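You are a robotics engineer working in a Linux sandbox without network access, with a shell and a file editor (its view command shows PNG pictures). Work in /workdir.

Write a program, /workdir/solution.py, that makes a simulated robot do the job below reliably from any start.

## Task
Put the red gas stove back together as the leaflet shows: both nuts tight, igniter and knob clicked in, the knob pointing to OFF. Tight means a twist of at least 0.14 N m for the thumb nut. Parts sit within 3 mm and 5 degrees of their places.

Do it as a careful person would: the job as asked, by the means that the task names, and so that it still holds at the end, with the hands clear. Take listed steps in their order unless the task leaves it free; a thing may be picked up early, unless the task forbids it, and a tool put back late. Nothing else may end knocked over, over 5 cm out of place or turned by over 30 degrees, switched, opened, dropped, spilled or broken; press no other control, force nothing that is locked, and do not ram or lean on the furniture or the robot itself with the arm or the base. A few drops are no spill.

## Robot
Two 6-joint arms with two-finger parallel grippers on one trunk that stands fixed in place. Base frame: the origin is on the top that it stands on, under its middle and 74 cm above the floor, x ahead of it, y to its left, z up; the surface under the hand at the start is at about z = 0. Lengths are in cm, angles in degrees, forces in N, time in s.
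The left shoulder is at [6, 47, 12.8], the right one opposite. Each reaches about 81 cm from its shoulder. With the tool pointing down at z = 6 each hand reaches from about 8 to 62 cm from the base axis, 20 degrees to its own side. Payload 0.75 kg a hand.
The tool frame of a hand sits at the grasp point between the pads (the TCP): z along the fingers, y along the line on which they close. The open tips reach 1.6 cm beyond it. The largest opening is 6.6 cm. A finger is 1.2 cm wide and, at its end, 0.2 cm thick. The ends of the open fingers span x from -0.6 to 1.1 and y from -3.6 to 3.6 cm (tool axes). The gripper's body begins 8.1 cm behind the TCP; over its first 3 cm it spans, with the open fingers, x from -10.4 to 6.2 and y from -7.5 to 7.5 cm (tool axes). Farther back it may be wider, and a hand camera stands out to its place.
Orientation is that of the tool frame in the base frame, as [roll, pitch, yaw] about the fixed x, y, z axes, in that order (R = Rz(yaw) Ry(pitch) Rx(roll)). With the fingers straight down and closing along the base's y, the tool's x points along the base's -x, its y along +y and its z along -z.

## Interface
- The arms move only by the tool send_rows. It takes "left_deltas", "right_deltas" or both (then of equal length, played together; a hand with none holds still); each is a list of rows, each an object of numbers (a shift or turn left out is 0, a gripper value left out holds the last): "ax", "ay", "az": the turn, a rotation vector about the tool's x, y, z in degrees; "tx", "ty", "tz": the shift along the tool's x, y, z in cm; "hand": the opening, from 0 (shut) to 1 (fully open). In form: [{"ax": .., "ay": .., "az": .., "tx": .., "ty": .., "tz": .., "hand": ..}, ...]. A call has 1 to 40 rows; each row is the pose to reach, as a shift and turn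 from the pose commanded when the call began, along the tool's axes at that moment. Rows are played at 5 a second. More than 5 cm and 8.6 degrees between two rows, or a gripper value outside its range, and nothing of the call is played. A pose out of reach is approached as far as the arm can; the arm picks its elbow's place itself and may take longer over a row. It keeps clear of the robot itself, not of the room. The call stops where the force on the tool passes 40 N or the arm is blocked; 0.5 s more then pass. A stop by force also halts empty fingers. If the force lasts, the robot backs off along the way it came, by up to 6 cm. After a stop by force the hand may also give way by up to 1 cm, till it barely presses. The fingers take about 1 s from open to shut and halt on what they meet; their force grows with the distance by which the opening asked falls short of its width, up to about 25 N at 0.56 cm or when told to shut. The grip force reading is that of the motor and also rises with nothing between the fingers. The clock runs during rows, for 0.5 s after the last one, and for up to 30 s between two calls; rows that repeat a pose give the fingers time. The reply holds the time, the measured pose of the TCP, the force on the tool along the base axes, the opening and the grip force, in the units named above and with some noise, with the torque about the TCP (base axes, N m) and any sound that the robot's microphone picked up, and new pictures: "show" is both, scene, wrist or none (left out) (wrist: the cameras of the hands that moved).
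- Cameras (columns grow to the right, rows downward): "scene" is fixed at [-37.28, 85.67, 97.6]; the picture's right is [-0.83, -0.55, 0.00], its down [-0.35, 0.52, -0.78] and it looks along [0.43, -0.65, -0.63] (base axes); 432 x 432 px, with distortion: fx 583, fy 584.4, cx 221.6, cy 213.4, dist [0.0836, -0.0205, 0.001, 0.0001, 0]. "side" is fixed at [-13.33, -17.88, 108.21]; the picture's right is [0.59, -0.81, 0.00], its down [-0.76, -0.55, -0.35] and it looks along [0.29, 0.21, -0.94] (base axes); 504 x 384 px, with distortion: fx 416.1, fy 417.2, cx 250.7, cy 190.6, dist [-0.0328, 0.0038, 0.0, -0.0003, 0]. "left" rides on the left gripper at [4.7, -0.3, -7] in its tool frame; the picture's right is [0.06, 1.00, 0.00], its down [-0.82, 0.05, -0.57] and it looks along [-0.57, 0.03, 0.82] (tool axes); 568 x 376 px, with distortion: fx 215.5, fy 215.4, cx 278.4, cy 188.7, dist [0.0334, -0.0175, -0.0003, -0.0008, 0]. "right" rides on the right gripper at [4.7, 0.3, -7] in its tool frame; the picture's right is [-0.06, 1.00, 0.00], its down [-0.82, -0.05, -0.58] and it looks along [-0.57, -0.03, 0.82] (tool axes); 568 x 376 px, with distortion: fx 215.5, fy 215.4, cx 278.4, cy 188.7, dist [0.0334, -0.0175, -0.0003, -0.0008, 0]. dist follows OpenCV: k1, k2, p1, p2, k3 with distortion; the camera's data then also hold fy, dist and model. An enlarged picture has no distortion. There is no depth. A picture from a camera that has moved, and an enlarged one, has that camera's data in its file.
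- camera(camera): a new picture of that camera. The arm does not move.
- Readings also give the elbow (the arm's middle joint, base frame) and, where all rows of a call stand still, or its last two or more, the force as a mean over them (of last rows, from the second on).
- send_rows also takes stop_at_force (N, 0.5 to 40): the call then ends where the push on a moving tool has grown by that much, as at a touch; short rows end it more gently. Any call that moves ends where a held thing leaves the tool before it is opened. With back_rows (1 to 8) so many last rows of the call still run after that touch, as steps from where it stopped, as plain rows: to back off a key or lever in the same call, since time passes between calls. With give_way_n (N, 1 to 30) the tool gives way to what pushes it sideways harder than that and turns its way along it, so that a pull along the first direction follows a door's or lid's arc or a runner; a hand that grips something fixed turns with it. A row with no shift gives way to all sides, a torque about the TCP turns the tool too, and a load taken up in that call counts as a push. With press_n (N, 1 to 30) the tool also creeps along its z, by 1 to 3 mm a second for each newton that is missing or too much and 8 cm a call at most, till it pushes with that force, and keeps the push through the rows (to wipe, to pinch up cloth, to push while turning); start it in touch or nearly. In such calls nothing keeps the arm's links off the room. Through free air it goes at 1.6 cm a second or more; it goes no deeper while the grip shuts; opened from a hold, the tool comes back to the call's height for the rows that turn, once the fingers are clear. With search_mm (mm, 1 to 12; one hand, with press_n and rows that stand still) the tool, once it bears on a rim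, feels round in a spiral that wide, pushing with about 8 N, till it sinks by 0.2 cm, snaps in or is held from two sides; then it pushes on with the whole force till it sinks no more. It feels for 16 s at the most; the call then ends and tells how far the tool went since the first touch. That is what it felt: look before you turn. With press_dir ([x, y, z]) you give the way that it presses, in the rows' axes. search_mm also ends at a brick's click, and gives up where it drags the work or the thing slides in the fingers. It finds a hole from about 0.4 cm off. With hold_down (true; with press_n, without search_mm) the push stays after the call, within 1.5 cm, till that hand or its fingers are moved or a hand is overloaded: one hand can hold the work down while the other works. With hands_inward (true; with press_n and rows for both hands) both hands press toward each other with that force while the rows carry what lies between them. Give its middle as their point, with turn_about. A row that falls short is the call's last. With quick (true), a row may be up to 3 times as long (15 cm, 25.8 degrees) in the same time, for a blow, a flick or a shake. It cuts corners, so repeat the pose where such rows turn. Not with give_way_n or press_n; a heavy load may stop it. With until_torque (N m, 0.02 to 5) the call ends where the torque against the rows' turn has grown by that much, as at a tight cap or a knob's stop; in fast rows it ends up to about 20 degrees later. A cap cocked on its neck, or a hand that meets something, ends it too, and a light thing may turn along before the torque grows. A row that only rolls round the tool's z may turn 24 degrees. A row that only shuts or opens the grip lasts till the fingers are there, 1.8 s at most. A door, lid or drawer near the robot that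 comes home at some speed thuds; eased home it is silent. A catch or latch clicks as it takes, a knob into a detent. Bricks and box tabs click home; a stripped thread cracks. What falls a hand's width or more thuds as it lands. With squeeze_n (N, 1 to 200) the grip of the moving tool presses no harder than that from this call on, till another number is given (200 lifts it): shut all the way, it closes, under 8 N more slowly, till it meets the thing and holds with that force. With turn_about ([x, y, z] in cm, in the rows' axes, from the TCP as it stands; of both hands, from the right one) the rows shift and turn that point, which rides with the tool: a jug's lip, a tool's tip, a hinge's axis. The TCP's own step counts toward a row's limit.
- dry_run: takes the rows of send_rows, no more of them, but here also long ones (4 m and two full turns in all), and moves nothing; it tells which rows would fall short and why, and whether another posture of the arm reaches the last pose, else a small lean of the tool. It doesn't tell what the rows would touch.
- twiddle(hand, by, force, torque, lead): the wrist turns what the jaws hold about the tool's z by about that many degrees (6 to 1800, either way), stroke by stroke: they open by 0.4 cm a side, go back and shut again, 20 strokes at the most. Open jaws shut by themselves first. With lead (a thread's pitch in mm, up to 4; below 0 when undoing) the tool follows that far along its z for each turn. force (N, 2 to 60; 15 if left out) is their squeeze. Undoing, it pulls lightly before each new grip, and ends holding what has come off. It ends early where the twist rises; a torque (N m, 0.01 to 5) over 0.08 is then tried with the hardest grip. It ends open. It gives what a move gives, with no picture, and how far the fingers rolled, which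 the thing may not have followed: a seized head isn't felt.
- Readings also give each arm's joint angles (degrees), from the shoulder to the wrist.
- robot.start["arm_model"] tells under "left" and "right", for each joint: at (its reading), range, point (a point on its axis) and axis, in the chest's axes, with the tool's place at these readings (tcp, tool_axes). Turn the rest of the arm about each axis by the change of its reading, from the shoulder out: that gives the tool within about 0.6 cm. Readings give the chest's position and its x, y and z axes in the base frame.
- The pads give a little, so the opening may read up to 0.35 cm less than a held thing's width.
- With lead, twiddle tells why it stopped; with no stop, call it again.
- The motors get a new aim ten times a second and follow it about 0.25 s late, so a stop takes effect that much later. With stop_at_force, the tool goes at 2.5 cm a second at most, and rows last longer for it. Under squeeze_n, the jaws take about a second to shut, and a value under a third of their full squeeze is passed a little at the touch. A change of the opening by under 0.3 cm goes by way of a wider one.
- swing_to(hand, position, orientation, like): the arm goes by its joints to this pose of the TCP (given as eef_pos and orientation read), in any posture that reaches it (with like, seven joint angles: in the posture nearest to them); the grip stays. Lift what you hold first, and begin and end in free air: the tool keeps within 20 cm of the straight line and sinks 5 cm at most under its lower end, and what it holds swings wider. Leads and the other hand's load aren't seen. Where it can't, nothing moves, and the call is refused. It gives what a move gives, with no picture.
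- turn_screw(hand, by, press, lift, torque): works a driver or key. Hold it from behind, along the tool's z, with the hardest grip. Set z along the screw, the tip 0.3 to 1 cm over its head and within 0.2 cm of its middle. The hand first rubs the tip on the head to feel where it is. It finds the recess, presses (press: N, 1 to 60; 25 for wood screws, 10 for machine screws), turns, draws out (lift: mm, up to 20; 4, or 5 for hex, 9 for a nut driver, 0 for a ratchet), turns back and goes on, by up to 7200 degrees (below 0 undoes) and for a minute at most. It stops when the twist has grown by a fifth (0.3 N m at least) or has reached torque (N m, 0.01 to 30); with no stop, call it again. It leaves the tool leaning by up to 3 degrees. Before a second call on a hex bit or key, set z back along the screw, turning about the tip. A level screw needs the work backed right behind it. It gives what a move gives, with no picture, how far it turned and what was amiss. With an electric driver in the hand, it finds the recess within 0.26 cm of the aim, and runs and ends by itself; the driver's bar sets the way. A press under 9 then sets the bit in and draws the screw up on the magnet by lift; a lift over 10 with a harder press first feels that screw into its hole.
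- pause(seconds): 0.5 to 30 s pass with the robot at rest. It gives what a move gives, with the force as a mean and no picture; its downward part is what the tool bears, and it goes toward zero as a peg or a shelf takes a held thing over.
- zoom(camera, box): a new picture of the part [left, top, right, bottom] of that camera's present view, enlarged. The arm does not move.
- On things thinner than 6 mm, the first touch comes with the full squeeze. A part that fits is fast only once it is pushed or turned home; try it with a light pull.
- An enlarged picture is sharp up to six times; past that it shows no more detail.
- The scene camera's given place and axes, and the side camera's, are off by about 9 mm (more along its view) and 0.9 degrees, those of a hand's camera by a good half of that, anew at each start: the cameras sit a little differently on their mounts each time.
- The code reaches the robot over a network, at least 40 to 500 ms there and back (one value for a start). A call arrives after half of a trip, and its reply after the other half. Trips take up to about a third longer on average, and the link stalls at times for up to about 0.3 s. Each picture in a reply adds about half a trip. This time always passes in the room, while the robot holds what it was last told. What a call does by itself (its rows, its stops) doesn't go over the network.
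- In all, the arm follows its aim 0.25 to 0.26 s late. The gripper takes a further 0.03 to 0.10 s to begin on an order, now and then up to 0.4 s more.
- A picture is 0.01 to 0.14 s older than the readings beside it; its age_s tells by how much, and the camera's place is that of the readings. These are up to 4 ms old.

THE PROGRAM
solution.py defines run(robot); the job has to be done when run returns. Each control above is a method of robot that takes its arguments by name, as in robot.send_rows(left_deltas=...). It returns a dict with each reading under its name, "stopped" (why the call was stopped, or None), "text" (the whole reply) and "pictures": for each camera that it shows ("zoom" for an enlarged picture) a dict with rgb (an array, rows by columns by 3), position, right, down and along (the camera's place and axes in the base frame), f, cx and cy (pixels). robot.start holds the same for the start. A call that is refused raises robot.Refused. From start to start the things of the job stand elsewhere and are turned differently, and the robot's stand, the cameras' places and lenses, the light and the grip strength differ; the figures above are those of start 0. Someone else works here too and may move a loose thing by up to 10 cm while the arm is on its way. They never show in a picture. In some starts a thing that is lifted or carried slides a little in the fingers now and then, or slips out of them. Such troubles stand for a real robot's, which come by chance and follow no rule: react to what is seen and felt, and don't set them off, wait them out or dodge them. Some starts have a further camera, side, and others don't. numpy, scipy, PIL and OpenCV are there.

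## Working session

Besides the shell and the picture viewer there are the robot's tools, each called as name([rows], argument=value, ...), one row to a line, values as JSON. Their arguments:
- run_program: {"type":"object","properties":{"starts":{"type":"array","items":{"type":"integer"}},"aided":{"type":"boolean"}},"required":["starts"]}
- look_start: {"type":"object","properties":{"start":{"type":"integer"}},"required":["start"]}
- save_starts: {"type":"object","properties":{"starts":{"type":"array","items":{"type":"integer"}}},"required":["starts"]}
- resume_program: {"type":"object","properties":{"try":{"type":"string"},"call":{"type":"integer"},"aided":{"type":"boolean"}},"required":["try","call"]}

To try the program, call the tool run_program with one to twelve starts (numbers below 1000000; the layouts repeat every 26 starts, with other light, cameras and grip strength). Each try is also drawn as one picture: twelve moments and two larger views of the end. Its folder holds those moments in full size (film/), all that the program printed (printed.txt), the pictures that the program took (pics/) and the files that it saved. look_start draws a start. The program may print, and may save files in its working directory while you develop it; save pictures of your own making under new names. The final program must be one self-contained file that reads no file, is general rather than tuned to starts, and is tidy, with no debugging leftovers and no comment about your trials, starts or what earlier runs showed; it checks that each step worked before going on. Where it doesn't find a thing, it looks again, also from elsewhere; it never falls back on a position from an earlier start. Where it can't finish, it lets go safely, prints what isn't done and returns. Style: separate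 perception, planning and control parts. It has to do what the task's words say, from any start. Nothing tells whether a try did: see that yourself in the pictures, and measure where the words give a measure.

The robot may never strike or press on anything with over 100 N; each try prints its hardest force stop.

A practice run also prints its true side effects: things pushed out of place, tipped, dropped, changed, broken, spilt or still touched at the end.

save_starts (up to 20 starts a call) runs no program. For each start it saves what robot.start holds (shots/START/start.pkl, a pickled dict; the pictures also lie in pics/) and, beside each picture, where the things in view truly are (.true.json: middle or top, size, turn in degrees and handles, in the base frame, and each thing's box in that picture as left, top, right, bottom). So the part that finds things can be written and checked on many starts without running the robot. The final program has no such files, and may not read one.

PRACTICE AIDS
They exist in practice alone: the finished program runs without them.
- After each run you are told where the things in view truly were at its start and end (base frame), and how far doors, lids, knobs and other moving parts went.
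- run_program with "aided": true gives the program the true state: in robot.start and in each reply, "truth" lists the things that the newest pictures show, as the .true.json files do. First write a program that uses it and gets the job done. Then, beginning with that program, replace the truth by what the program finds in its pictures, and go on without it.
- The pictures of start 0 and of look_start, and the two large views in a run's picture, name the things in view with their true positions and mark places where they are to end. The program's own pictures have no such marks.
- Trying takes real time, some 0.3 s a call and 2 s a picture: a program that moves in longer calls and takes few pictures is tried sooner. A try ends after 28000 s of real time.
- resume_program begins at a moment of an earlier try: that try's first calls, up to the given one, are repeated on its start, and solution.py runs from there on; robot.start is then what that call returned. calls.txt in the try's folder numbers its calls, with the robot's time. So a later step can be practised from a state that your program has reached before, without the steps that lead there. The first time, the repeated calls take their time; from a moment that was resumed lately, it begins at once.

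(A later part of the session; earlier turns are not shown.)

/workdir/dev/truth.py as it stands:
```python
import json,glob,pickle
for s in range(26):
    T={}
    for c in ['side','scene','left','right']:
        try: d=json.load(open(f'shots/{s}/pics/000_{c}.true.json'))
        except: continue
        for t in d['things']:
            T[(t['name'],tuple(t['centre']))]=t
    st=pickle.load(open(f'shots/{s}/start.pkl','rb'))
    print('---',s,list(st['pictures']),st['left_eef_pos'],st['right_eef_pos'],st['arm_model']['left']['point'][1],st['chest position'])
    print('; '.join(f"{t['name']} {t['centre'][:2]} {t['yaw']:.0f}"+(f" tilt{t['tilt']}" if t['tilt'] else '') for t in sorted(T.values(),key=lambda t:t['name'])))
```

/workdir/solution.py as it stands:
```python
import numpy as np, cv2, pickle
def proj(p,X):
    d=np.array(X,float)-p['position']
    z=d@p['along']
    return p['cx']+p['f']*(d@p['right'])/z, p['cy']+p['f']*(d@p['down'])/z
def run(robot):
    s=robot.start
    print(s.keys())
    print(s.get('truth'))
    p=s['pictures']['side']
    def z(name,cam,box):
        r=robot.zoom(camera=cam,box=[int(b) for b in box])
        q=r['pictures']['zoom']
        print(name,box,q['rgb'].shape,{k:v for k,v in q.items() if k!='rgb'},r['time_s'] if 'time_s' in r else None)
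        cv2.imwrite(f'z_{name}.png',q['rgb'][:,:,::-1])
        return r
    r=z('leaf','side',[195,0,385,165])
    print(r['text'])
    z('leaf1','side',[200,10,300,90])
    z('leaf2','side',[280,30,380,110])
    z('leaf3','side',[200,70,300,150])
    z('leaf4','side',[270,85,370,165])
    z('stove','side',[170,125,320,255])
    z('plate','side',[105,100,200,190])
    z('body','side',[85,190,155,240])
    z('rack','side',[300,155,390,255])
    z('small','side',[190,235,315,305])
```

```bash
cd /workdir; sed -i 's/for s in range(26):/import sys\nfor s in map(int,sys.argv[1:]):/' dev/truth.py; python3 dev/truth.py 26 34 60 1008 5555 77777 123456 | cut -c1-330; python3 -c "
import pickle,numpy as np
for s in [0,1,2,3,26,34,60,1008,5555]:
    st=pickle.load(open(f'shots/{s}/start.pkl','rb'))
    print(s,[(c,p['rgb'].shape[:2],p['f'],p['cx'],p['cy']) for c,p in st['pictures'].items()])
    for h in ['left','right']:
        from scipy.spatial.transform import Rotation as Ro
        R=Ro.from_euler('xyz',st[h+'_orientation'],degrees=True).as_matrix(); p=st['pictures'][h]
        print('   ',np.round(R.T@(p['position']-st[h+'_eef_pos']),2),np.round(R.T@p['along'],3),np.round(R.T@p['right'],3),p['dist'])
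"
```

```text
--- 26 ['scene', 'right', 'left', 'side'] [39.65, 46.95, 24.34] [33.99, -31.69, 24.69] [6.0, 47.0, 0.0] [-0.0, -0.01, 12.79]
burner body [11.7, 21.5] 101; burner cap [37.5, -43.3] 95; drip plate [34.3, 23.7] 83; flame ring [17.6, 37.9] -160; igniter [25.3, -30.9] -91; leaflet [57.6, 0.4] -90; pan prong [36.4, -24.3] -180; pan prong [36.4, -28.3] -180; pan prong [36.4, -32.3] -180; pan prong [36.4, -36.3] -180; parts board [25.4, -24.9] -91; prong rack
--- 34 ['scene', 'right', 'left', 'side'] [39.67, 46.96, 28.61] [36.51, -40.74, 29.08] [6.0, 47.0, 0.0] [-0.01, -0.0, 12.79]
burner body [15.5, 29.5] 28; burner cap [10.6, -10.0] 152; drip plate [38.9, 30.2] -6; flame ring [14.8, 3.3] -76; igniter [30.8, -32.4] -106; pan prong [44.1, -19.5] 177; pan prong [43.9, -23.5] 177; pan prong [43.8, -27.5] 177; pan prong [43.6, -31.5] 177; parts board [32.5, -26.7] -106; prong rack [42.9, -25.5] -93; red stove
--- 60 ['scene', 'right', 'left', 'side'] [39.55, 46.98, 20.44] [23.87, -34.39, 36.46] [6.0, 47.0, 0.0] [-0.01, -0.01, 12.8]
burner body [15.4, 29.5] 28; burner cap [10.6, -10.0] 152; drip plate [38.9, 30.2] -6; flame ring [14.8, 3.3] -76; igniter [30.8, -32.4] -106; pan prong [44.1, -19.5] 177; pan prong [43.9, -23.5] 177; pan prong [43.8, -27.5] 177; pan prong [43.6, -31.5] 177; parts board [32.5, -26.7] -106; prong rack [42.9, -25.5] -93; red stove
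--- 1008 ['scene', 'right', 'left', 'side'] [39.6, 47.09, 20.48] [27.93, -31.24, 35.37] [6.0, 47.0, 0.0] [0.01, -0.0, 12.79]
burner body [14.1, 6.6] 161; burner cap [21.9, -28.5] -15; drip plate [39.0, 27.7] -75; flame ring [3.2, 13.6] -115; igniter [32.0, -46.0] -90; pan prong [41.8, -29.6] -173; pan prong [42.3, -33.5] -173; pan prong [42.7, -37.5] -173; pan prong [43.2, -41.5] -173; parts board [32.0, -40.0] -90; prong rack [41.5, -35.7] -83; red s
--- 5555 ['scene', 'right', 'left', 'side'] [34.73, 7.22, 24.3] [31.32, -16.64, 24.58] [6.0, 47.0, 0.0] [-0.01, 0.0, 12.78]
burner body [14.2, 20.7] -139; burner cap [6.2, -11.9] 62; drip plate [35.6, 32.6] -93; flame ring [19.3, 39.1] -11; igniter [32.1, -33.8] -77; leaflet [62.9, 0.0] -90; pan prong [42.7, -23.5] 180; pan prong [42.7, -27.5] 180; pan prong [42.7, -31.5] 180; pan prong [42.7, -35.5] 180; parts board [30.7, -27.9] -77; prong rack [41
--- 77777 ['scene', 'right', 'left', 'side'] [39.55, 47.07, 20.4] [26.35, -32.5, 35.08] [6.0, 47.0, 0.0] [-0.01, 0.01, 12.81]
burner body [16.4, 14.4] -136; burner cap [33.6, -25.5] -67; drip plate [42.6, 27.4] -2; flame ring [12.1, 31.1] 80; igniter [20.9, -35.7] -98; pan prong [43.6, -30.8] -172; pan prong [44.1, -34.7] -172; pan prong [44.7, -38.7] -172; pan prong [45.2, -42.7] -172; parts board [21.8, -29.8] -98; prong rack [43.4, -36.8] -82; red s
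--- 123456 ['scene', 'right', 'left', 'side'] [39.61, 46.95, 24.18] [36.21, -42.18, 24.65] [6.0, 47.0, 0.0] [0.0, 0.01, 12.81]
burner body [15.5, 29.5] 28; burner cap [10.6, -10.0] 152; drip plate [38.9, 30.2] -6; flame ring [14.8, 3.3] -76; igniter [30.8, -32.4] -106; pan prong [44.1, -19.5] 177; pan prong [43.9, -23.5] 177; pan prong [43.8, -27.5] 177; pan prong [43.6, -31.5] 177; parts board [32.5, -26.7] -106; prong rack [42.9, -25.5] -93; red stove
0 [('scene', (432, 432), 583.0, 221.6, 213.4), ('right', (376, 568), 215.5, 278.4, 188.7), ('left', (376, 568), 215.5, 278.4, 188.7), ('side', (384, 504), 416.1, 250.7, 190.6)]
    [ 4.75 -0.32 -7.01] [-0.575  0.035  0.817] [ 0.06   0.998 -0.   ] [ 0.0334 -0.0175 -0.0003 -0.0008  0.    ]
    [ 4.66  0.28 -6.83] [-0.575 -0.035  0.817] [-0.06   0.998  0.   ] [ 0.0334 -0.0175 -0.0003 -0.0008  0.    ]
1 [('scene', (432, 432), 505.7, 221.6, 213.4), ('right', (376, 568), 215.5, 278.4, 188.7), ('left', (376, 568), 215.5, 278.4, 188.7), ('side', (384, 504), 432.3, 250.7, 190.6)]
    [ 4.74 -0.25 -7.  ] [-0.574  0.035  0.818] [ 0.06   0.998 -0.001] [ 0.0334 -0.0175 -0.0003 -0.0008  0.    ]
    [ 4.74  0.25 -6.81] [-0.575 -0.034  0.818] [-0.06   0.998 -0.   ] [ 0.0334 -0.0175 -0.0003 -0.0008  0.    ]
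2 [('scene', (432, 432), 583.0, 221.6, 213.4), ('right', (376, 568), 215.5, 278.4, 188.7), ('left', (376, 568), 215.5, 278.4, 188.7), ('side', (384, 504), 303.0, 250.7, 190.6)]
    [ 4.7  -0.22 -7.  ] [-0.574  0.034  0.818] [ 0.058  0.998 -0.   ] [ 0.0334 -0.0175 -0.0003 -0.0008  0.    ]
    [ 4.79  0.33 -6.85] [-0.574 -0.035  0.818] [-0.061  0.998 -0.   ] [ 0.0334 -0.0175 -0.0003 -0.0008  0.    ]
3 [('scene', (432, 432), 384.6, 221.6, 213.4), ('right', (376, 568), 215.5, 278.4, 188.7), ('left', (376, 568), 215.5, 278.4, 188.7), ('side', (384, 504), 487.4, 250.7, 190.6)]
    [ 4.69 -0.32 -6.97] [-0.575  0.034  0.818] [0.06  0.998 0.001] [ 0.0334 -0.0175 -0.0003 -0.0008  0.    ]
    [ 4.66  0.35 -6.8 ] [-0.574 -0.036  0.818] [-0.06   0.998  0.001] [ 0.0334 -0.0175 -0.0003 -0.0008  0.    ]
26 [('scene', (432, 432), 447.5, 221.6, 213.4), ('right', (376, 568), 215.5, 278.4, 188.7), ('left', (376, 568), 215.5, 278.4, 188.7), ('side', (384, 504), 406.1, 250.7, 190.6)]
    [ 4.69 -0.26 -6.98] [-0.573  0.034  0.819] [0.06  0.998 0.   ] [ 0.0334 -0.0175 -0.0003 -0.0008  0.    ]
    [ 4.77  0.33 -6.85] [-0.574 -0.034  0.818] [-0.059  0.998  0.   ] [ 0.0334 -0.0175 -0.0003 -0.0008  0.    ]
34 [('scene', (432, 432), 518.9, 221.6, 213.4), ('right', (376, 568), 215.5, 278.4, 188.7), ('left', (376, 568), 215.5, 278.4, 188.7), ('side', (384, 504), 497.8, 250.7, 190.6)]
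    [ 4.7  -0.29 -6.97] [-0.574  0.034  0.818] [0.061 0.998 0.001] [ 0.0334 -0.0175 -0.0003 -0.0008  0.    ]
    [ 4.9   0.34 -6.78] [-0.574 -0.035  0.818] [-0.059  0.998  0.001] [ 0.0334 -0.0175 -0.0003 -0.0008  0.    ]
60 [('scene', (432, 432), 373.4, 221.6, 213.4), ('right', (376, 568), 215.5, 278.4, 188.7), ('left', (376, 568), 215.5, 278.4, 188.7), ('side', (384, 504), 405.7, 250.7, 190.6)]
    [ 4.7  -0.32 -7.01] [-0.573  0.035  0.819] [ 0.06   0.998 -0.001] [ 0.0334 -0.0175 -0.0003 -0.0008  0.    ]
    [ 4.7   0.34 -6.85] [-0.574 -0.033  0.818] [-0.059  0.998 -0.001] [ 0.0334 -0.0175 -0.0003 -0.0008  0.    ]
1008 [('scene', (432, 432), 465.8, 221.6, 213.4), ('right', (376, 568), 215.5, 278.4, 188.7), ('left', (376, 568), 215.5, 278.4, 188.7), ('side', (384, 504), 497.8, 250.7, 190.6)]
    [ 4.7  -0.26 -6.98] [-0.573  0.035  0.819] [ 0.06   0.998 -0.   ] [ 0.0334 -0.0175 -0.0003 -0.0008  0.    ]
    [ 4.82  0.32 -6.82] [-0.574 -0.035  0.818] [-0.06   0.998  0.001] [ 0.0334 -0.0175 -0.0003 -0.0008  0.    ]
5555 [('scene', (432, 432), 409.6, 221.6, 213.4), ('right', (376, 568), 215.5, 278.4, 188.7), ('left', (376, 568), 215.5, 278.4, 188.7), ('side', (384, 504), 379.7, 250.7, 190.6)]
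    [ 4.73 -0.31 -6.97] [-0.574  0.035  0.818] [0.061 0.998 0.   ] [ 0.0334 -0.0175 -0.0003 -0.0008  0.    ]
    [ 4.67  0.3  -6.8 ] [-0.574 -0.034  0.818] [-0.058  0.998 -0.   ] [ 0.0334 -0.0175 -0.0003 -0.0008  0.    ]
```

```bash
cd /workdir; mkdir -p exp; cat > exp/base.py <<'E'
import numpy as np, cv2, pickle, time
from scipy.spatial.transform import Rotation as Ro
np.set_printoptions(precision=2,suppress=True,linewidth=200)
def pose(R=np.eye(3),p=(0,0,0)):
    T=np.eye(4);T[:3,:3]=R;T[:3,3]=p;return T
def inv(T): return pose(T[:3,:3].T,-T[:3,:3].T@T[:3,3])
def rot(v): return Ro.from_rotvec(np.radians(v)).as_matrix()
def rotvec(R): return np.degrees(Ro.from_matrix(R).as_rotvec())
def down(p,az=0,tilt=0):
    return pose(rot([0,0,az])@np.diag([-1.,1,-1])@rot([0,-tilt,0]),p)
def fk(m,q):
    T=np.eye(4)
    for i in range(7):
        if i==2: continue
        R=rot(np.array(m['axis'][i])/np.linalg.norm(m['axis'][i])*(q[i]-m['at'][i]));P=np.array(m['point'][i])
        T=T@pose(R,P-R@P)
    A=np.array(m['tool_axes']).T; u,_,v=np.linalg.svd(A)
    return pose(p=(0,0,12.8))@T@pose(u@v,m['tcp'])
def ik(m,T,q):
    q=np.array(q,float);J=[0,1,3,4,5,6]
    def e(q):
        F=fk(m,q);return np.r_[T[:3,3]-F[:3,3],rotvec(T[:3,:3]@F[:3,:3].T)*.3]
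    for _ in range(30):
        r=e(q)
        if np.abs(r).max()<1e-4:break
        A=np.array([(r-e(q+np.eye(7)[j]*.01))/.01 for j in J]).T
        d=np.linalg.solve(A.T@A+1e-5*np.eye(6),A.T@r);q[J]+=d*min(1,15/np.abs(d).max())
    return q
class X:
    def __init__(s,robot):
        s.robot=robot;s.r=robot.start;s.log=[];s.m=robot.start.get('arm_model')
        s.cmd={h:s.meas(h) for h in('left','right')}
    def meas(s,h): return pose(Ro.from_euler('xyz',s.r[h+'_orientation'],degrees=True).as_matrix(),s.r[h+'_eef_pos'])
    def call(s,name,tag='',**k):
        r=getattr(s.robot,name)(**k)
        if 'left_eef_pos' in r or 'right_eef_pos' in r: s.r={**s.r,**r}
        s.log.append(dict(name=name,tag=tag,args=k,r=r,state={a:b for a,b in s.r.items() if a not in('pictures','truth')},cmd={h:T.copy() for h,T in s.cmd.items()}))
        return r
    def row(s,h,T,hand=None):
        D=inv(s.cmd[h])@T;a=rotvec(D[:3,:3])
        d=dict(zip(['tx','ty','tz','ax','ay','az'],map(float,np.r_[D[:3,3],a])))
        if hand is not None:d['hand']=hand
        return d
    def rows(s,h,Ts,hand=None,tag='',**k):
        rows=[s.row(h,T,hand) for T in Ts];s.cmd[h]=Ts[-1]
        return s.call('send_rows',tag,**{h+'_deltas':rows},**k)
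    def go(s,h,T,step=3,ang=7,hand=None,hold=1,**k):
        A=s.cmd[h];v=rotvec(A[:3,:3].T@T[:3,:3]);n=max(1,int(np.ceil(max(np.linalg.norm(T[:3,3]-A[:3,3])/step,np.linalg.norm(v)/ang))))
        Ts=[pose(A[:3,:3]@rot(v*t),A[:3,3]*(1-t)+T[:3,3]*t) for t in np.arange(1,n+1)/n]+[T]*hold
        while Ts:
            r=s.rows(h,Ts[:40],hand,**k);Ts=Ts[40:]
            if r['stopped']:print('STOP',r['stopped']);break
        return r
    def rep(s,h,tag=''):
        M=s.meas(h);C=s.cmd[h];q=np.array(s.r[h+'_joint angles'])
        J=[0,1,3,4,5,6]
        print(tag,'t%.1f'%s.r['time_s'],'cmd',C[:3,3],'err',M[:3,3]-C[:3,3],np.round(rotvec(M[:3,:3]@C[:3,:3].T),1),'qe',(ik(s.m[h],M,q)-ik(s.m[h],C,q))[J] if s.m else '','F',s.r[h+'_ft_force'],'w',s.r[h+'_width'])
    def cam(s,c,tag=''): return s.call('camera',tag,camera=c)['pictures'][c]
    def zoom(s,c,box,tag=''): return s.call('zoom',tag,camera=c,box=[int(b) for b in box])['pictures']['zoom']
    def save(s): pickle.dump(s.log,open('log.pkl','wb'))
def proj(p,X):
    d=np.array(X,float)-p['position'];z=d@p['along']
    return np.array([p['cx']+p['f']*(d@p['right'])/z, p['cy']+p['f']*(d@p['down'])/z])
E
cat > exp/e1.py <<'E'
def run(robot):
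    x=X(robot);h='left'
    try:
        t0=time.process_time()
        r=x.go(h,down([30,10,20],-55));x.rep(h,'go');print(r['text'])
        q=x.r[h+'_joint angles'];print('fk',fk(x.m[h],q)[:3,3]-x.meas(h)[:3,3],rotvec(fk(x.m[h],q)[:3,:3].T@x.meas(h)[:3,:3]))
        r=x.call('pause',seconds=1);x.rep(h,'pause')
        r=x.call('pause',seconds=3);x.rep(h,'pause')
        for ax in (0,2):
            for d in [.1]*4+[-.1]*7+[.3]*3:
                T=x.cmd[h].copy();T[ax,3]+=d;x.go(h,T);x.rep(h,'ax%d %.1f'%(ax,d))
        r=x.call('camera',camera='left');print(r.keys(),r['text'])
        r=x.call('dry_run',left_deltas=[dict(tx=-40)]);print(r['text'],r.keys())
        for i,(p,az) in enumerate([((33,4,16),-55),((33,4,16),-90),((33,4,16),0),((33,4,16),-145),((33,4,16),45)]):
            x.go(h,down(p,az));x.rep(h,'view');x.cam(h,'v%d'%i);x.zoom(h,[142,0,426,188],'v%d'%i)
        print('cpu',time.process_time()-t0)
    finally: x.save()
E
cat exp/base.py exp/e1.py > solution.py
```

```text
(no output)
```

run_program(starts=[8])

```text
start 8: the program ran to its end; ended at 57 s after 48 calls; force stops 0; side effects: none; picture: runs/005_start8/film.png
truly, at the start (base frame, cm): red stove case middle [33.0, 0.2, 4.3], turned -90.0 degrees; burner body middle [15.5, 29.5, 2.4], turned 28.0 degrees; drip plate middle [38.9, 30.2, 1.0], turned -6.0 degrees; flame ring middle [14.8, 3.3, 0.9], turned -76.0 degrees; burner cap middle [10.6, -10.0, 0.8], turned 152.0 degrees; pan prong middle [44.1, -19.5, 3.4], turned 177.0 degrees; pan prong middle [43.9, -23.5, 3.4], turned 177.0 degrees; pan prong middle [43.8, -27.5, 3.4], turned 177.0 degrees; pan prong middle [43.6, -31.5, 3.4], turned 177.0 degrees; igniter middle [30.8, -32.4, 3.6], turned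 -106.0 degrees; stove knob middle [13.9, -20.9, 1.4], turned -149.0 degrees; thumb nut middle [48.1, -6.2, 0.8], turned 138.0 degrees; thumb nut middle [19.9, -43.4, 0.8], turned -5.0 degrees; parts board middle [32.5, -26.7, 1.0], turned -106.0 degrees; prong rack middle [42.9, -25.5, 1.2], turned -93.0 degrees
truly, at the end (base frame, cm): red stove case middle [33.0, 0.2, 4.3], turned -90.0 degrees; burner body middle [15.5, 29.5, 2.4], turned 28.0 degrees; drip plate middle [38.9, 30.2, 1.0], turned -6.0 degrees; flame ring middle [14.8, 3.3, 0.9], turned -76.0 degrees; burner cap middle [10.6, -10.0, 0.8], turned 152.0 degrees; pan prong middle [44.1, -19.5, 3.4], turned 177.0 degrees; pan prong middle [43.9, -23.5, 3.4], turned 177.0 degrees; pan prong middle [43.8, -27.5, 3.4], turned 177.0 degrees; pan prong middle [43.6, -31.5, 3.4], turned 177.0 degrees; igniter middle [30.8, -32.4, 3.6], turned -106.0 degrees; stove knob middle [13.9, -20.9, 1.4], turned -149.0 degrees; thumb nut middle [48.1, -6.2, 0.8], turned 138.0 degrees; thumb nut middle [19.9, -43.4, 0.8], turned -5.0 degrees; leaflet middle [62.9, 0.0, 13.3], turned -90.0 degrees; parts board middle [32.5, -26.7, 1.0], turned -106.0 degrees; prong rack middle [42.9, -25.5, 1.2], turned -93.0 degrees
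. ] qe [ 0.36 -0.03  0.33 -0.69 -0.08  0.35] F [-6.1, 8.9, -4.5] w 6.58
ax2 -0.1 t29.4 cmd [30.6 10.  20.3] err [-0.07  0.04 -0.04] [ 0.6 -0.5 -0. ] qe [ 0.36  0.01  0.07 -0.69  0.15  0.35] F [-4.6, 6.0, -1.9] w 6.58
ax2 -0.1 t30.5 cmd [30.6 10.  20.2] err [-0.05  0.02  0.05] [ 0.5 -0.5 -0. ] qe [ 0.35 -0.   -0.09 -0.7   0.21  0.34] F [-0.5, -1.8, 2.5] w 6.58
ax2 -0.1 t31.6 cmd [30.6 10.  20.1] err [-0.04 -0.03  0.1 ] [ 0.4 -0.6  0. ] qe [ 0.38  0.02 -0.22 -0.7   0.22  0.37] F [-0.1, -1.2, 4.3] w 6.58
ax2 -0.1 t32.6 cmd [30.6 10.  20. ] err [-0.01 -0.02  0.05] [ 0.4 -0.6  0. ] qe [ 0.34  0.04 -0.15 -0.7   0.13  0.33] F [1.8, -2.9, 4.5] w 6.58
ax2 -0.1 t33.7 cmd [30.6 10.  19.9] err [ 0.   -0.03  0.1 ] [ 0.4 -0.6  0. ] qe [ 0.34  0.07 -0.29 -0.7   0.24  0.33] F [1.2, -4.2, 3.7] w 6.58
ax2 -0.1 t34.8 cmd [30.6 10.  19.8] err [ 0.03 -0.03  0.08] [ 0.4 -0.6  0. ] qe [ 0.3   0.1  -0.3  -0.7   0.22  0.3 ] F [2.6, -3.5, 5.2] w 6.58
ax2 -0.1 t35.9 cmd [30.6 10.  19.7] err [ 0.02 -0.03  0.05] [ 0.4 -0.6  0. ] qe [ 0.31  0.09 -0.23 -0.7   0.16  0.31] F [1.2, -2.5, 4.6] w 6.58
ax2 0.3 t36.9 cmd [30.6 10.  20. ] err [-0.05  0.05 -0.27] [ 0.7 -0.5 -0. ] qe [ 0.37  0.09  0.39 -0.79 -0.15  0.37] F [-4.3, 5.2, -3.2] w 6.58
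ax2 0.3 t38.0 cmd [30.6 10.  20.3] err [-0.09  0.13 -0.42] [ 1.  -0.3 -0. ] qe [ 0.36  0.12  0.64 -0.78 -0.13  0.34] F [-6.0, 8.5, -5.9] w 6.58
ax2 0.3 t39.1 cmd [30.6 10.  20.6] err [-0.08  0.14 -0.46] [ 0.9 -0.4 -0. ] qe [ 0.34  0.03  0.85 -0.78 -0.35  0.32] F [-5.7, 8.3, -5.0] w 6.58
dict_keys(['stopped', 'text', 'taken', 'pictures']) taken
left hand would fall short: row 1 (row 1: the arm is stretched; short by 30.7 cm and 0.0 degrees; no clear posture reaches the last pose from here) dict_keys(['stopped', 'text', 'left hand would fall short', 'pictures'])
view t40.9 cmd [33.  4. 16.] err [ 0.05  0.37 -0.25] [ 0.7 -0.5 -0. ] qe [ 0.04 -0.45  1.24 -0.78 -0.45  0.03] F [-7.8, 14.1, -5.4] w 6.58
view t43.2 cmd [33.  4. 16.] err [ 0.06  0.22 -0.21] [ 0.9 -0.3  0.3] qe [ 0.1   0.14  0.17 -0.73  0.3   0.38] F [-7.7, 13.0, -5.5] w 6.58
view t47.2 cmd [33.  4. 16.] err [ 0.13  0.09 -0.25] [ 0.8 -0.5 -0.1] qe [ 0.16  0.34 -0.1  -0.85  0.17  0.04] F [-2.1, 4.6, -0.3] w 6.58
view t52.7 cmd [33.  4. 16.] err [ 0.09  0.1  -0.34] [ 0.9 -0.4  0.2] qe [ 0.16  0.38  0.01 -0.77  0.15  0.34] F [-1.7, 1.3, 0.5] w 6.58
view t56.6 cmd [33.  4. 16.] err [ 0.09  0.1  -0.39] [ 0.6 -0.9 81.7] qe [ 0.15  0.48 -0.06 -0.8   0.21 81.82] F [-0.2, 1.4, 1.3] w 6.58
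cpu 1.025755933
```

```bash
cd /workdir; cat $(ls -d runs/* | tail -1)/printed.txt
```

```text
go t3.7 cmd [30. 10. 20.] err [-0.03  0.46 -0.17] [ 0.7 -0.3  0.3] qe [ 0.02 -0.53  1.11 -0.68 -0.15  0.32] F [-6.8, 10.0, -4.8] w 6.58
time_s: 3.7
left_eef_pos: [29.97, 10.46, 19.83]
left_orientation: [179.3, -0.4, 125.3]
left_ft_force: [-6.8, 10.0, -4.8]
left_wrist_torque: [0.07, 0.06, 0.01]
left_width: 6.58
left_grasp_force: 0.0
left_joint angles: [57.1, 15.7, 0.0, 74.7, -0.7, 90.0, 2.4]
left_elbow: [13.49, 35.43, 40.08]
right_eef_pos: [37.18, -38.72, 31.0]
right_orientation: [-179.7, -0.4, -180.0]
right_ft_force: [0.6, 1.0, 1.4]
right_wrist_torque: [-0.04, 0.15, 0.01]
right_width: 6.6
right_grasp_force: 0.0
right_joint angles: [15.0, -4.8, 0.0, 79.7, -0.1, 105.5, 14.9]
right_elbow: [9.17, -45.73, 43.2]
left joints allow a turn about the tool's z of: [170.0, -170.0]
chest position: [-0.01, -0.0, 12.78]
chest axes: [[1.0, 0.0, 0.0], [0.0, 1.0, 0.0], [0.0, 0.0, 1.0]]
fk [-0.02 -0.04  0.07] [0.02 0.09 0.04]
pause t5.3 cmd [30. 10. 20.] err [-0.02  0.41 -0.14] [ 0.7 -0.3  0.3] qe [ 0.04 -0.43  0.9  -0.68 -0.04  0.34] F [-5.5, 8.9, -3.5] w 6.58
pause t9.0 cmd [30. 10. 20.] err [-0.01  0.32 -0.09] [ 0.6 -0.5  0.3] qe [ 0.1  -0.41  0.77 -0.69 -0.14  0.4 ] F [-3.5, 6.6, -2.3] w 6.58
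ax0 0.1 t10.1 cmd [30.1 10.  20. ] err [-0.1   0.3  -0.11] [ 0.6 -0.5  0.1] qe [ 0.21 -0.48  0.92 -0.69 -0.21  0.31] F [-5.0, 8.7, -4.0] w 6.58
ax0 0.1 t11.1 cmd [30.2 10.  20. ] err [-0.18  0.28 -0.11] [ 0.6 -0.5 -0. ] qe [ 0.31 -0.54  1.   -0.69 -0.24  0.31] F [-4.7, 7.2, -2.3] w 6.58
ax0 0.1 t12.2 cmd [30.3 10.  20. ] err [-0.19  0.19 -0.22] [ 0.6 -0.4 -0. ] qe [ 0.38 -0.32  0.89 -0.69 -0.25  0.38] F [-7.1, 9.4, -5.3] w 6.58
ax0 0.1 t13.3 cmd [30.4 10.  20. ] err [-0.2   0.2  -0.17] [ 0.6 -0.5 -0. ] qe [ 0.39 -0.42  0.95 -0.69 -0.3   0.39] F [-6.6, 9.4, -4.8] w 6.58
ax0 -0.1 t14.3 cmd [30.3 10.  20. ] err [-0.08  0.19 -0.18] [ 0.6 -0.5 -0. ] qe [ 0.27 -0.26  0.74 -0.69 -0.25  0.27] F [-4.3, 6.7, -1.6] w 6.58
ax0 -0.1 t15.4 cmd [30.2 10.  20. ] err [ 0.02  0.17 -0.17] [ 0.6 -0.5 -0. ] qe [ 0.17 -0.11  0.49 -0.69 -0.16  0.17] F [-3.7, 6.7, -3.5] w 6.58
ax0 -0.1 t16.5 cmd [30.1 10.  20. ] err [ 0.12  0.16 -0.17] [ 0.6 -0.5 -0. ] qe [ 0.07  0.02  0.3  -0.69 -0.09  0.07] F [-1.1, 3.3, -0.5] w 6.58
ax0 -0.1 t17.6 cmd [30. 10. 20.] err [ 0.17  0.11 -0.21] [ 0.6 -0.5 -0. ] qe [ 0.05  0.17  0.16 -0.69 -0.1   0.05] F [0.8, -1.6, 2.4] w 6.58
ax0 -0.1 t18.6 cmd [29.9 10.  20. ] err [ 0.19  0.07 -0.22] [ 0.6 -0.5 -0. ] qe [ 0.06  0.26  0.04 -0.69 -0.07  0.06] F [0.4, -2.0, 2.8] w 6.58
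ax0 -0.1 t19.7 cmd [29.8 10.  20. ] err [ 0.2   0.06 -0.33] [ 0.6 -0.4 -0. ] qe [ 0.05  0.36  0.1  -0.69 -0.13  0.05] F [4.1, -5.3, 5.2] w 6.58
ax0 -0.1 t20.8 cmd [29.7 10.  20. ] err [ 0.2   0.   -0.33] [ 0.7 -0.3 -0. ] qe [ 0.09  0.54 -0.17 -0.68  0.05  0.09] F [4.5, -6.3, 4.3] w 6.58
ax0 0.3 t21.8 cmd [30. 10. 20.] err [-0.12  0.   -0.34] [ 0.7 -0.3 -0. ] qe [ 0.44  0.18  0.39 -0.68 -0.14  0.44] F [-4.0, 4.9, -2.8] w 6.58
ax0 0.3 t22.9 cmd [30.3 10.  20. ] err [-0.22  0.12 -0.24] [ 0.7 -0.3 -0. ] qe [ 0.46 -0.15  0.69 -0.68 -0.11  0.46] F [-5.7, 6.6, -5.1] w 6.58
ax0 0.3 t24.0 cmd [30.6 10.  20. ] err [-0.2   0.18 -0.21] [ 0.6 -0.4 -0. ] qe [ 0.4  -0.32  0.87 -0.69 -0.23  0.4 ] F [-7.4, 8.9, -4.7] w 6.58
ax2 0.1 t25.1 cmd [30.6 10.  20.1] err [-0.19  0.1  -0.18] [ 0.6 -0.5 -0. ] qe [ 0.45 -0.24  0.7  -0.69 -0.24  0.44] F [-5.9, 8.6, -4.7] w 6.58
ax2 0.1 t26.1 cmd [30.6 10.  20.2] err [-0.12  0.1  -0.15] [ 0.6 -0.5 -0. ] qe [ 0.37 -0.16  0.53 -0.69 -0.14  0.36] F [-7.7, 11.4, -4.9] w 6.58
ax2 0.1 t27.2 cmd [30.6 10.  20.3] err [-0.12  0.09 -0.18] [ 0.6 -0.4 -0. ] qe [ 0.38 -0.07  0.45 -0.69 -0.06  0.37] F [-7.6, 9.9, -5.9] w 6.58
ax2 0.1 t28.3 cmd [30.6 10.  20.4] err [-0.08  0.05 -0.15] [ 0.6 -0.5 -0. ] qe [ 0.36 -0.03  0.33 -0.69 -0.08  0.35] F [-6.1, 8.9, -4.5] w 6.58
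ax2 -0.1 t29.4 cmd [30.6 10.  20.3] err [-0.07  0.04 -0.04] [ 0.6 -0.5 -0. ] qe [ 0.36  0.01  0.07 -0.69  0.15  0.35] F [-4.6, 6.0, -1.9] w 6.58
ax2 -0.1 t30.5 cmd [30.6 10.  20.2] err [-0.05  0.02  0.05] [ 0.5 -0.5 -0. ] qe [ 0.35 -0.   -0.09 -0.7   0.21  0.34] F [-0.5, -1.8, 2.5] w 6.58
ax2 -0.1 t31.6 cmd [30.6 10.  20.1] err [-0.04 -0.03  0.1 ] [ 0.4 -0.6  0. ] qe [ 0.38  0.02 -0.22 -0.7   0.22  0.37] F [-0.1, -1.2, 4.3] w 6.58
ax2 -0.1 t32.6 cmd [30.6 10.  20. ] err [-0.01 -0.02  0.05] [ 0.4 -0.6  0. ] qe [ 0.34  0.04 -0.15 -0.7   0.13  0.33] F [1.8, -2.9, 4.5] w 6.58
ax2 -0.1 t33.7 cmd [30.6 10.  19.9] err [ 0.   -0.03  0.1 ] [ 0.4 -0.6  0. ] qe [ 0.34  0.07 -0.29 -0.7   0.24  0.33] F [1.2, -4.2, 3.7] w 6.58
ax2 -0.1 t34.8 cmd [30.6 10.  19.8] err [ 0.03 -0.03  0.08] [ 0.4 -0.6  0. ] qe [ 0.3   0.1  -0.3  -0.7   0.22  0.3 ] F [2.6, -3.5, 5.2] w 6.58
ax2 -0.1 t35.9 cmd [30.6 10.  19.7] err [ 0.02 -0.03  0.05] [ 0.4 -0.6  0. ] qe [ 0.31  0.09 -0.23 -0.7   0.16  0.31] F [1.2, -2.5, 4.6] w 6.58
ax2 0.3 t36.9 cmd [30.6 10.  20. ] err [-0.05  0.05 -0.27] [ 0.7 -0.5 -0. ] qe [ 0.37  0.09  0.39 -0.79 -0.15  0.37] F [-4.3, 5.2, -3.2] w 6.58
ax2 0.3 t38.0 cmd [30.6 10.  20.3] err [-0.09  0.13 -0.42] [ 1.  -0.3 -0. ] qe [ 0.36  0.12  0.64 -0.78 -0.13  0.34] F [-6.0, 8.5, -5.9] w 6.58
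ax2 0.3 t39.1 cmd [30.6 10.  20.6] err [-0.08  0.14 -0.46] [ 0.9 -0.4 -0. ] qe [ 0.34  0.03  0.85 -0.78 -0.35  0.32] F [-5.7, 8.3, -5.0] w 6.58
dict_keys(['stopped', 'text', 'taken', 'pictures']) taken
left hand would fall short: row 1 (row 1: the arm is stretched; short by 30.7 cm and 0.0 degrees; no clear posture reaches the last pose from here) dict_keys(['stopped', 'text', 'left hand would fall short', 'pictures'])
view t40.9 cmd [33.  4. 16.] err [ 0.05  0.37 -0.25] [ 0.7 -0.5 -0. ] qe [ 0.04 -0.45  1.24 -0.78 -0.45  0.03] F [-7.8, 14.1, -5.4] w 6.58
view t43.2 cmd [33.  4. 16.] err [ 0.06  0.22 -0.21] [ 0.9 -0.3  0.3] qe [ 0.1   0.14  0.17 -0.73  0.3   0.38] F [-7.7, 13.0, -5.5] w 6.58
view t47.2 cmd [33.  4. 16.] err [ 0.13  0.09 -0.25] [ 0.8 -0.5 -0.1] qe [ 0.16  0.34 -0.1  -0.85  0.17  0.04] F [-2.1, 4.6, -0.3] w 6.58
view t52.7 cmd [33.  4. 16.] err [ 0.09  0.1  -0.34] [ 0.9 -0.4  0.2] qe [ 0.16  0.38  0.01 -0.77  0.15  0.34] F [-1.7, 1.3, 0.5] w 6.58
view t56.6 cmd [33.  4. 16.] err [ 0.09  0.1  -0.39] [ 0.6 -0.9 81.7] qe [ 0.15  0.48 -0.06 -0.8   0.21 81.82] F [-0.2, 1.4, 1.3] w 6.58
cpu 1.025755933
```

```bash
cd /workdir; cat > dev/u.py <<'E'
import pickle,glob,cv2,numpy as np,os,sys
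np.set_printoptions(precision=3,suppress=True,linewidth=200)
def rundir(k=None):
    ds=sorted(glob.glob('/workdir/runs/*'),key=lambda d:int(os.path.basename(d).split('_')[0]))
    return ds[-1] if k is None else [d for d in ds if int(os.path.basename(d).split('_')[0])==k][0]
def load(k=None): return pickle.load(open(rundir(k)+'/log.pkl','rb'))
def pics(L,tag=None):
    out=[]
    for e in L:
        for c,p in (e['r'].get('pictures') or {}).items():
            if tag is None or e['tag'].startswith(tag): out.append(dict(p,cam=e['args'].get('camera',c),kind=c,tag=e['tag'],state=e['state']))
    return out
def mont(ims,cols,name='a',scale=1,labels=None):
    h=max(i.shape[0] for i in ims);w=max(i.shape[1] for i in ims);rows=-(-len(ims)//cols)
    M=np.zeros((rows*h,cols*w,3),np.uint8)
    for k,i in enumerate(ims):
        M[k//cols*h:k//cols*h+i.shape[0],k%cols*w:k%cols*w+i.shape[1]]=i if i.ndim==3 else i[...,None]
        if labels: cv2.putText(M,str(labels[k]),(k%cols*w+3,k//cols*h+14),0,.5,(255,0,255),1)
    if scale!=1: M=cv2.resize(M,None,fx=scale,fy=scale,interpolation=cv2.INTER_AREA if scale<1 else cv2.INTER_CUBIC)
    cv2.imwrite(f'/workdir/view/{name}.png',M[:,:,::-1])
E
cd dev; python3 -c "
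from u import *
P=pics(load(),'v'); mont([p['rgb'] for p in P[:6]][::2]+[p['rgb'] for p in P[:6]][1::2],3)
print([(p['f'],p['cx'],p['cy'],p['rgb'].shape) for p in P])"
```

```text
[(215.5, 278.4, 188.7, (376, 568, 3)), (435.8, 272.4, 377.0, (377, 568, 3)), (215.5, 278.4, 188.7, (376, 568, 3)), (435.8, 272.4, 377.0, (377, 568, 3)), (215.5, 278.4, 188.7, (376, 568, 3)), (435.8, 272.4, 377.0, (377, 568, 3)), (215.5, 278.4, 188.7, (376, 568, 3)), (435.8, 272.4, 377.0, (377, 568, 3)), (215.5, 278.4, 188.7, (376, 568, 3)), (435.8, 272.4, 377.0, (377, 568, 3))]
```

View /workdir/view/a.png

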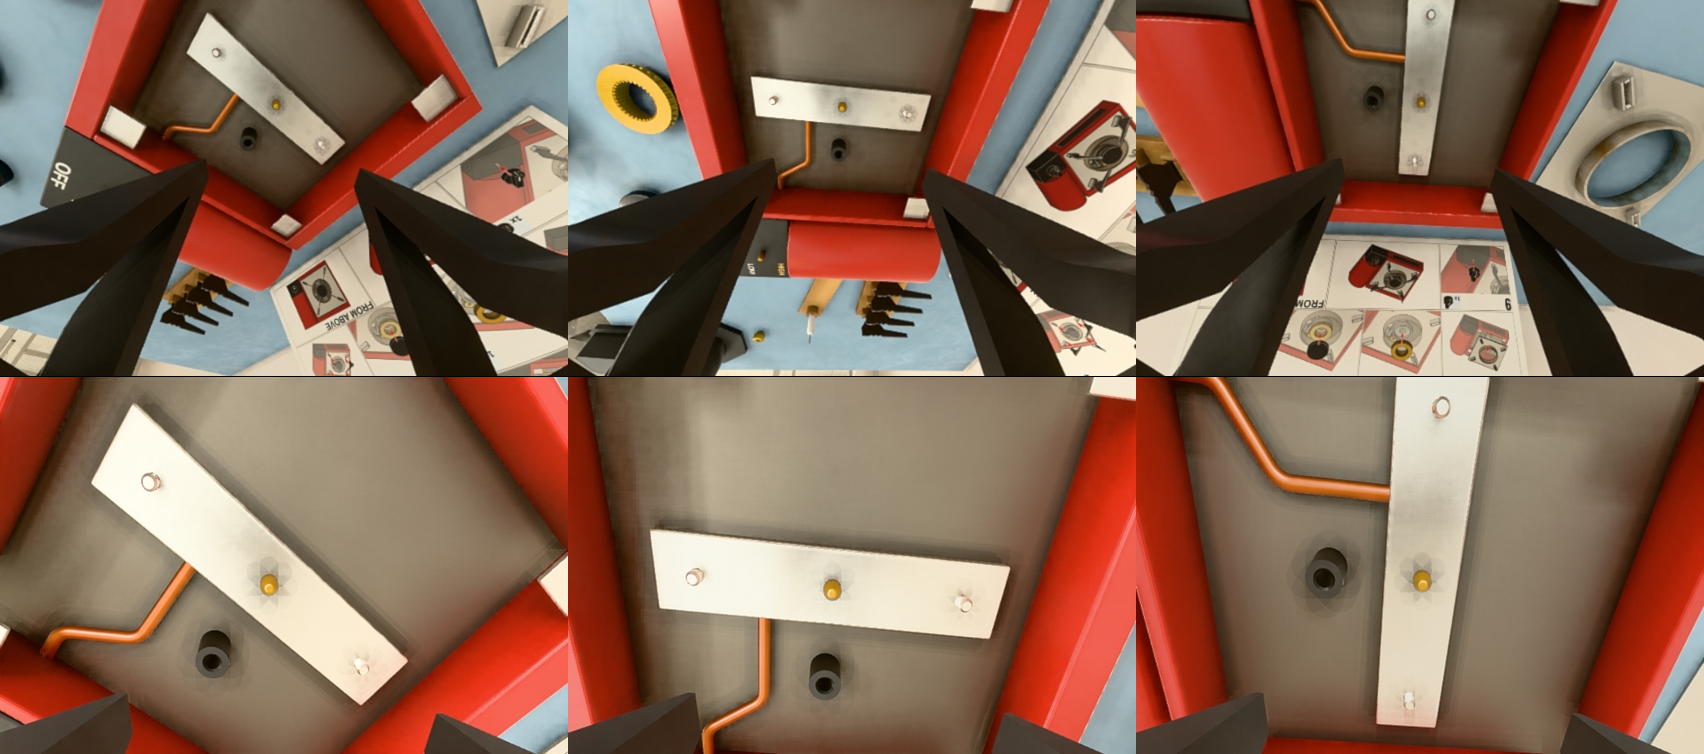

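```bash
cd /workdir; cat > exp/e2.py <<'E'
def run(robot):
    x=X(robot)
    for h in('left','right'): x.cmd[h]=pose(np.diag([-1.,1,-1]),x.cmd[h][:3,3])
    def zat(c,P,z,tag):
        if c in('left','right'): p=x.cam(c,tag+'_full') if z<0 else x.last
        else: p=robot.start['pictures'][c]
        z=abs(z);x.last=p
        u=proj(p,P);H,W=p['rgb'].shape[:2];w,hh=W/z,H/z
        l=np.clip(u[0]-w/2,0,W-w);t=np.clip(u[1]-hh/2,0,H-hh)
        x.zoom(c,[l,t,l+w,t+hh],tag)
    try:
        for c in('side','scene'):
            for n,P in dict(ign=(30.8,-32.4,3.5),prong=(43.9,-25.5,3),knob=(13.9,-20.9,1.4),cap=(10.6,-10,.8),ring=(14.8,3.3,.9),body=(15.5,29.5,2.4),nut=(19.9,-43.4,.8),shaft=(26,-11,6),sock=(33,0,3),stud=(27.5,4,3)).items():
                zat(c,P,6,c+'_'+n)
        h='left'
        x.go(h,down((30,20,22),-50))
        k=0
        for p,az,tl in [((33,4,20),-55,0),((36,4,12),-55,0),((30,0,12),-55,0),((33,4,12),-100,0),((33,6,12),-150,0),((28,4,12),-200,0),((33,4,20),-150,0),((33,4,20),-100,0),((33,4,14),-20,0),((33,8,14),30,0),((33,8,14),80,0),((33,8,22),30,0),((25,12,20),-30,0),((25,12,14),-30,20),((33,0,14),-55,25),((35,15,22),-90,0),((35,22,22),-90,15),((20,20,25),-45,10),((33,4,20),-55,0)]:
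            x.go(h,down(p,az,tl));x.rep(h,'view');x.cam(h,'sl%d'%k);k+=1
        for n,P,az in [('body',(15.5,29.5,2.4),-60),('plate',(38.9,30.2,1),-30),('ring',(14.8,3.3,.9),-80)]:
            d=rot([0,0,az])[:,0]
            for j,(back,z) in enumerate([(-2,11),(12,11)]):
                x.go(h,down(np.array(P)*[1,1,0]-back*d+[0,0,z],az)) if n!='body' or j==0 else x.go(h,down(np.array(P)*[1,1,0]-back*np.array([-1,0,0])+[0,0,z],-180))
                zat(h,P,-(2.5 if n!='plate' else 1.5),'w_%s%d'%(n,j))
        x.go(h,down((25,20,22),-60));x.go(h,down((35,45,25),0))
        h='right';k=0
        x.go(h,down((30,-20,22),50))
        for p,az,tl in [((33,0,20),55,0),((33,0,12),55,0),((30,0,12),100,0),((30,2,12),150,0),((30,0,20),190,0),((30,0,20),100,0),((33,0,14),0,0),((30,-4,14),-50,0),((25,-8,20),30,0),((33,4,14),60,25),((35,-15,22),90,10),((33,0,20),55,0)]:
            x.go(h,down(p,az,tl));x.rep(h,'view');x.cam(h,'sr%d'%k);k+=1
        for n,P,azs in [('shaft',(26,-11,7),(60,0)),('prong',(43.9,-25.5,3),(30,90)),('ign',(30.8,-32.4,3.5),(30,90)),('knob',(13.9,-20.9,1.4),(70,160)),('cap',(10.6,-10,.8),(80,160)),('nut',(19.9,-43.4,.8),(20,-90))]:
            for j,(back,z) in enumerate([(-2,11),(10,11)]):
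                az=azs[j];d=rot([0,0,az])[:,0]
                if n=='nut' and j: x.go(h,down((22,-36,14),-30))
                x.go(h,down(np.array(P)*[1,1,0]-back*d+[0,0,z+(2 if n=='shaft' else 0)],az))
                zat(h,P,-(2.5 if n=='prong' else 4),'w_%s%d'%(n,j))
    finally: x.save()
E
cat exp/base.py exp/e2.py > solution.py
```

```text
(no output)
```

run_program(starts=[8])

```text
start 8: the program ran to its end; ended at 160 s after 141 calls; force stops 0; side effects: none; picture: runs/006_start8/film.png
truly, at the start (base frame, cm): red stove case middle [33.0, 0.2, 4.3], turned -90.0 degrees; burner body middle [15.5, 29.5, 2.4], turned 28.0 degrees; drip plate middle [38.9, 30.2, 1.0], turned -6.0 degrees; flame ring middle [14.8, 3.3, 0.9], turned -76.0 degrees; burner cap middle [10.6, -10.0, 0.8], turned 152.0 degrees; pan prong middle [44.1, -19.5, 3.4], turned 177.0 degrees; pan prong middle [43.9, -23.5, 3.4], turned 177.0 degrees; pan prong middle [43.8, -27.5, 3.4], turned 177.0 degrees; pan prong middle [43.6, -31.5, 3.4], turned 177.0 degrees; igniter middle [30.8, -32.4, 3.6], turned -106.0 degrees; stove knob middle [13.9, -20.9, 1.4], turned -149.0 degrees; thumb nut middle [48.1, -6.2, 0.8], turned 138.0 degrees; thumb nut middle [19.9, -43.4, 0.8], turned -5.0 degrees; parts board middle [32.5, -26.7, 1.0], turned -106.0 degrees; prong rack middle [42.9, -25.5, 1.2], turned -93.0 degrees
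truly, at the end (base frame, cm): red stove case middle [33.0, 0.2, 4.3], turned -90.0 degrees; burner body middle [15.5, 29.5, 2.4], turned 28.0 degrees; drip plate middle [38.9, 30.2, 1.0], turned -6.0 degrees; flame ring middle [14.8, 3.3, 0.9], turned -76.0 degrees; burner cap middle [10.6, -10.0, 0.8], turned 152.0 degrees; pan prong middle [44.1, -19.5, 3.4], turned 177.0 degrees; pan prong middle [43.9, -23.5, 3.4], turned 177.0 degrees; pan prong middle [43.8, -27.5, 3.4], turned 177.0 degrees; pan prong middle [43.6, -31.5, 3.4], turned 177.0 degrees; igniter middle [30.8, -32.4, 3.6], turned -106.0 degrees; stove knob middle [13.9, -20.9, 1.4], turned -149.0 degrees; thumb nut middle [48.1, -6.2, 0.8], turned 138.0 degrees; thumb nut middle [19.9, -43.4, 0.8], turned -5.0 degrees; parts board middle [32.5, -26.7, 1.0], turned -106.0 degrees; prong rack middle [42.9, -25.5, 1.2], turned -93.0 degrees
 0.67] F [6.0, -10.4, 2.9] w 6.58
view t42.4 cmd [25. 12. 14.] err [ 0.04 -0.05 -0.94] [2.2 0.7 0.5] qe [ 0.13  1.99 -0.92 -0.16  1.33  0.42] F [3.3, -9.9, 1.3] w 6.58
view t44.5 cmd [33.  0. 14.] err [-0.12  0.25 -0.42] [ 1.1 -0.1  0.3] qe [ 0.29  0.15  0.37 -1.03  0.41  0.91] F [-6.7, 9.9, -3.1] w 6.58
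view t47.0 cmd [35. 15. 22.] err [-0.04 -0.12 -1.67] [2.3 1.8 0.2] qe [ 0.23  2.18  0.07 -0.19  0.67  0.46] F [-1.4, 0.4, -4.7] w 6.58
view t48.7 cmd [35. 22. 22.] err [ 0.14 -0.18 -0.86] [1.5 1.1 0. ] qe [ 0.45  1.6  -0.49 -0.72  0.5   0.65] F [8.9, -6.4, 3.4] w 6.58
view t51.2 cmd [20. 20. 25.] err [-0.03 -0.21 -0.47] [1.5 0.4 0. ] qe [ 0.46  1.27 -0.4  -0.36  0.65  0.44] F [2.6, -4.5, -0.5] w 6.58
view t53.9 cmd [33.  4. 20.] err [-0.18  0.15 -0.23] [ 0.8 -0.2  0.2] qe [ 0.31 -0.24  0.85 -0.58 -0.08  0.41] F [-8.8, 14.2, -6.2] w 6.58
view t86.4 cmd [33.  0. 20.] err [ 0.05 -0.22 -0.28] [-0.5 -0.2 -0.1] qe [-0.02 -3.6   7.72 -0.4  -3.77 -0.08] F [-5.5, -11.3, -3.6] w 6.6
view t88.2 cmd [33.  0. 12.] err [ 0.12 -0.1  -2.13] [-2.9  1.1 -0.1] qe [-0.01  3.29 -1.88 -0.42  1.64  0.07] F [9.8, 17.6, 2.6] w 6.6
view t90.8 cmd [30.  0. 12.] err [ 0.27 -0.3  -2.2 ] [-2.7  1.1 -0.5] qe [-0.3   2.7  -0.54 -0.3   0.74  0.25] F [8.3, 15.3, 1.4] w 6.6
view t93.5 cmd [30.  2. 12.] err [ 0.12 -0.34 -0.24] [-0.6 -0.2 -0.5] qe [-0.1  -0.34  1.09 -0.47 -0.31  0.39] F [-7.3, -14.9, -3.8] w 6.6
view t95.8 cmd [30.  0. 20.] err [-0.16  0.13 -1.42] [-2.   0.5 -0.1] qe [ 0.4   1.67 -0.24 -0.51  0.57  0.36] F [-3.4, -4.4, -4.0] w 6.6
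view t99.4 cmd [30.  0. 20.] err [ 0.04  0.12 -0.74] [-1.4  0.   0.3] qe [ 0.25  1.76 -1.76 -0.63  1.29 -0.22] F [5.0, 8.8, 4.6] w 6.6
view t103.5 cmd [33.  0. 14.] err [-0.08 -0.04 -0.11] [-0.7 -0.1  0.5] qe [ 0.21  0.38 -0.48 -0.44  0.65 -0.33] F [-0.2, 0.5, 1.8] w 6.6
view t106.2 cmd [30. -4. 14.] err [ 0.14 -0.12 -1.86] [-2.5  0.8 -0. ] qe [ 0.    2.37 -0.33 -0.53  0.52  0.08] F [7.8, 13.2, 0.7] w 6.6
view t109.8 cmd [25. -8. 20.] err [ 0.26  0.24 -1.37] [-2.1  0.4 -0.6] qe [ 0.07  2.25 -0.65 -0.52  0.46  0.66] F [5.8, 10.9, 1.3] w 6.6
view t112.0 cmd [33.  4. 14.] err [-0.39 -0.35 -0.37] [-1.   0.1 -0.2] qe [ 0.4  -0.35  1.04 -0.74  0.25  0.78] F [-5.1, -9.3, -0.1] w 6.6
view t114.5 cmd [ 35. -15.  22.] err [ 0.19  0.23 -1.29] [-1.4  0.8  0. ] qe [ 0.25  1.68  0.01 -0.46 -0.17  0.21] F [7.0, 6.2, 0.5] w 6.6
view t117.0 cmd [33.  0. 20.] err [-0.05 -0.21 -0.23] [-0.7 -0.1  0.1] qe [ 0.1  -2.14  4.71 -0.5  -2.01 -0.2 ] F [-3.9, -7.0, -2.4] w 6.6
```

```bash
cd /workdir/dev; python3 -c "
from u import *
L=load()
P=[p for p in pics(L,'w_') if p['kind']=='zoom']; mont([p['rgb'] for p in P[:9]],3,labels=[p['tag'] for p in P]); mont([p['rgb'] for p in P[9:]],3,'b',labels=[p['tag'] for p in P[9:]])
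P=pics(L,'scene_'); mont([p['rgb'] for p in P],5,'c',labels=[p['tag'] for p in P])
"
```

```text
(no output)
```

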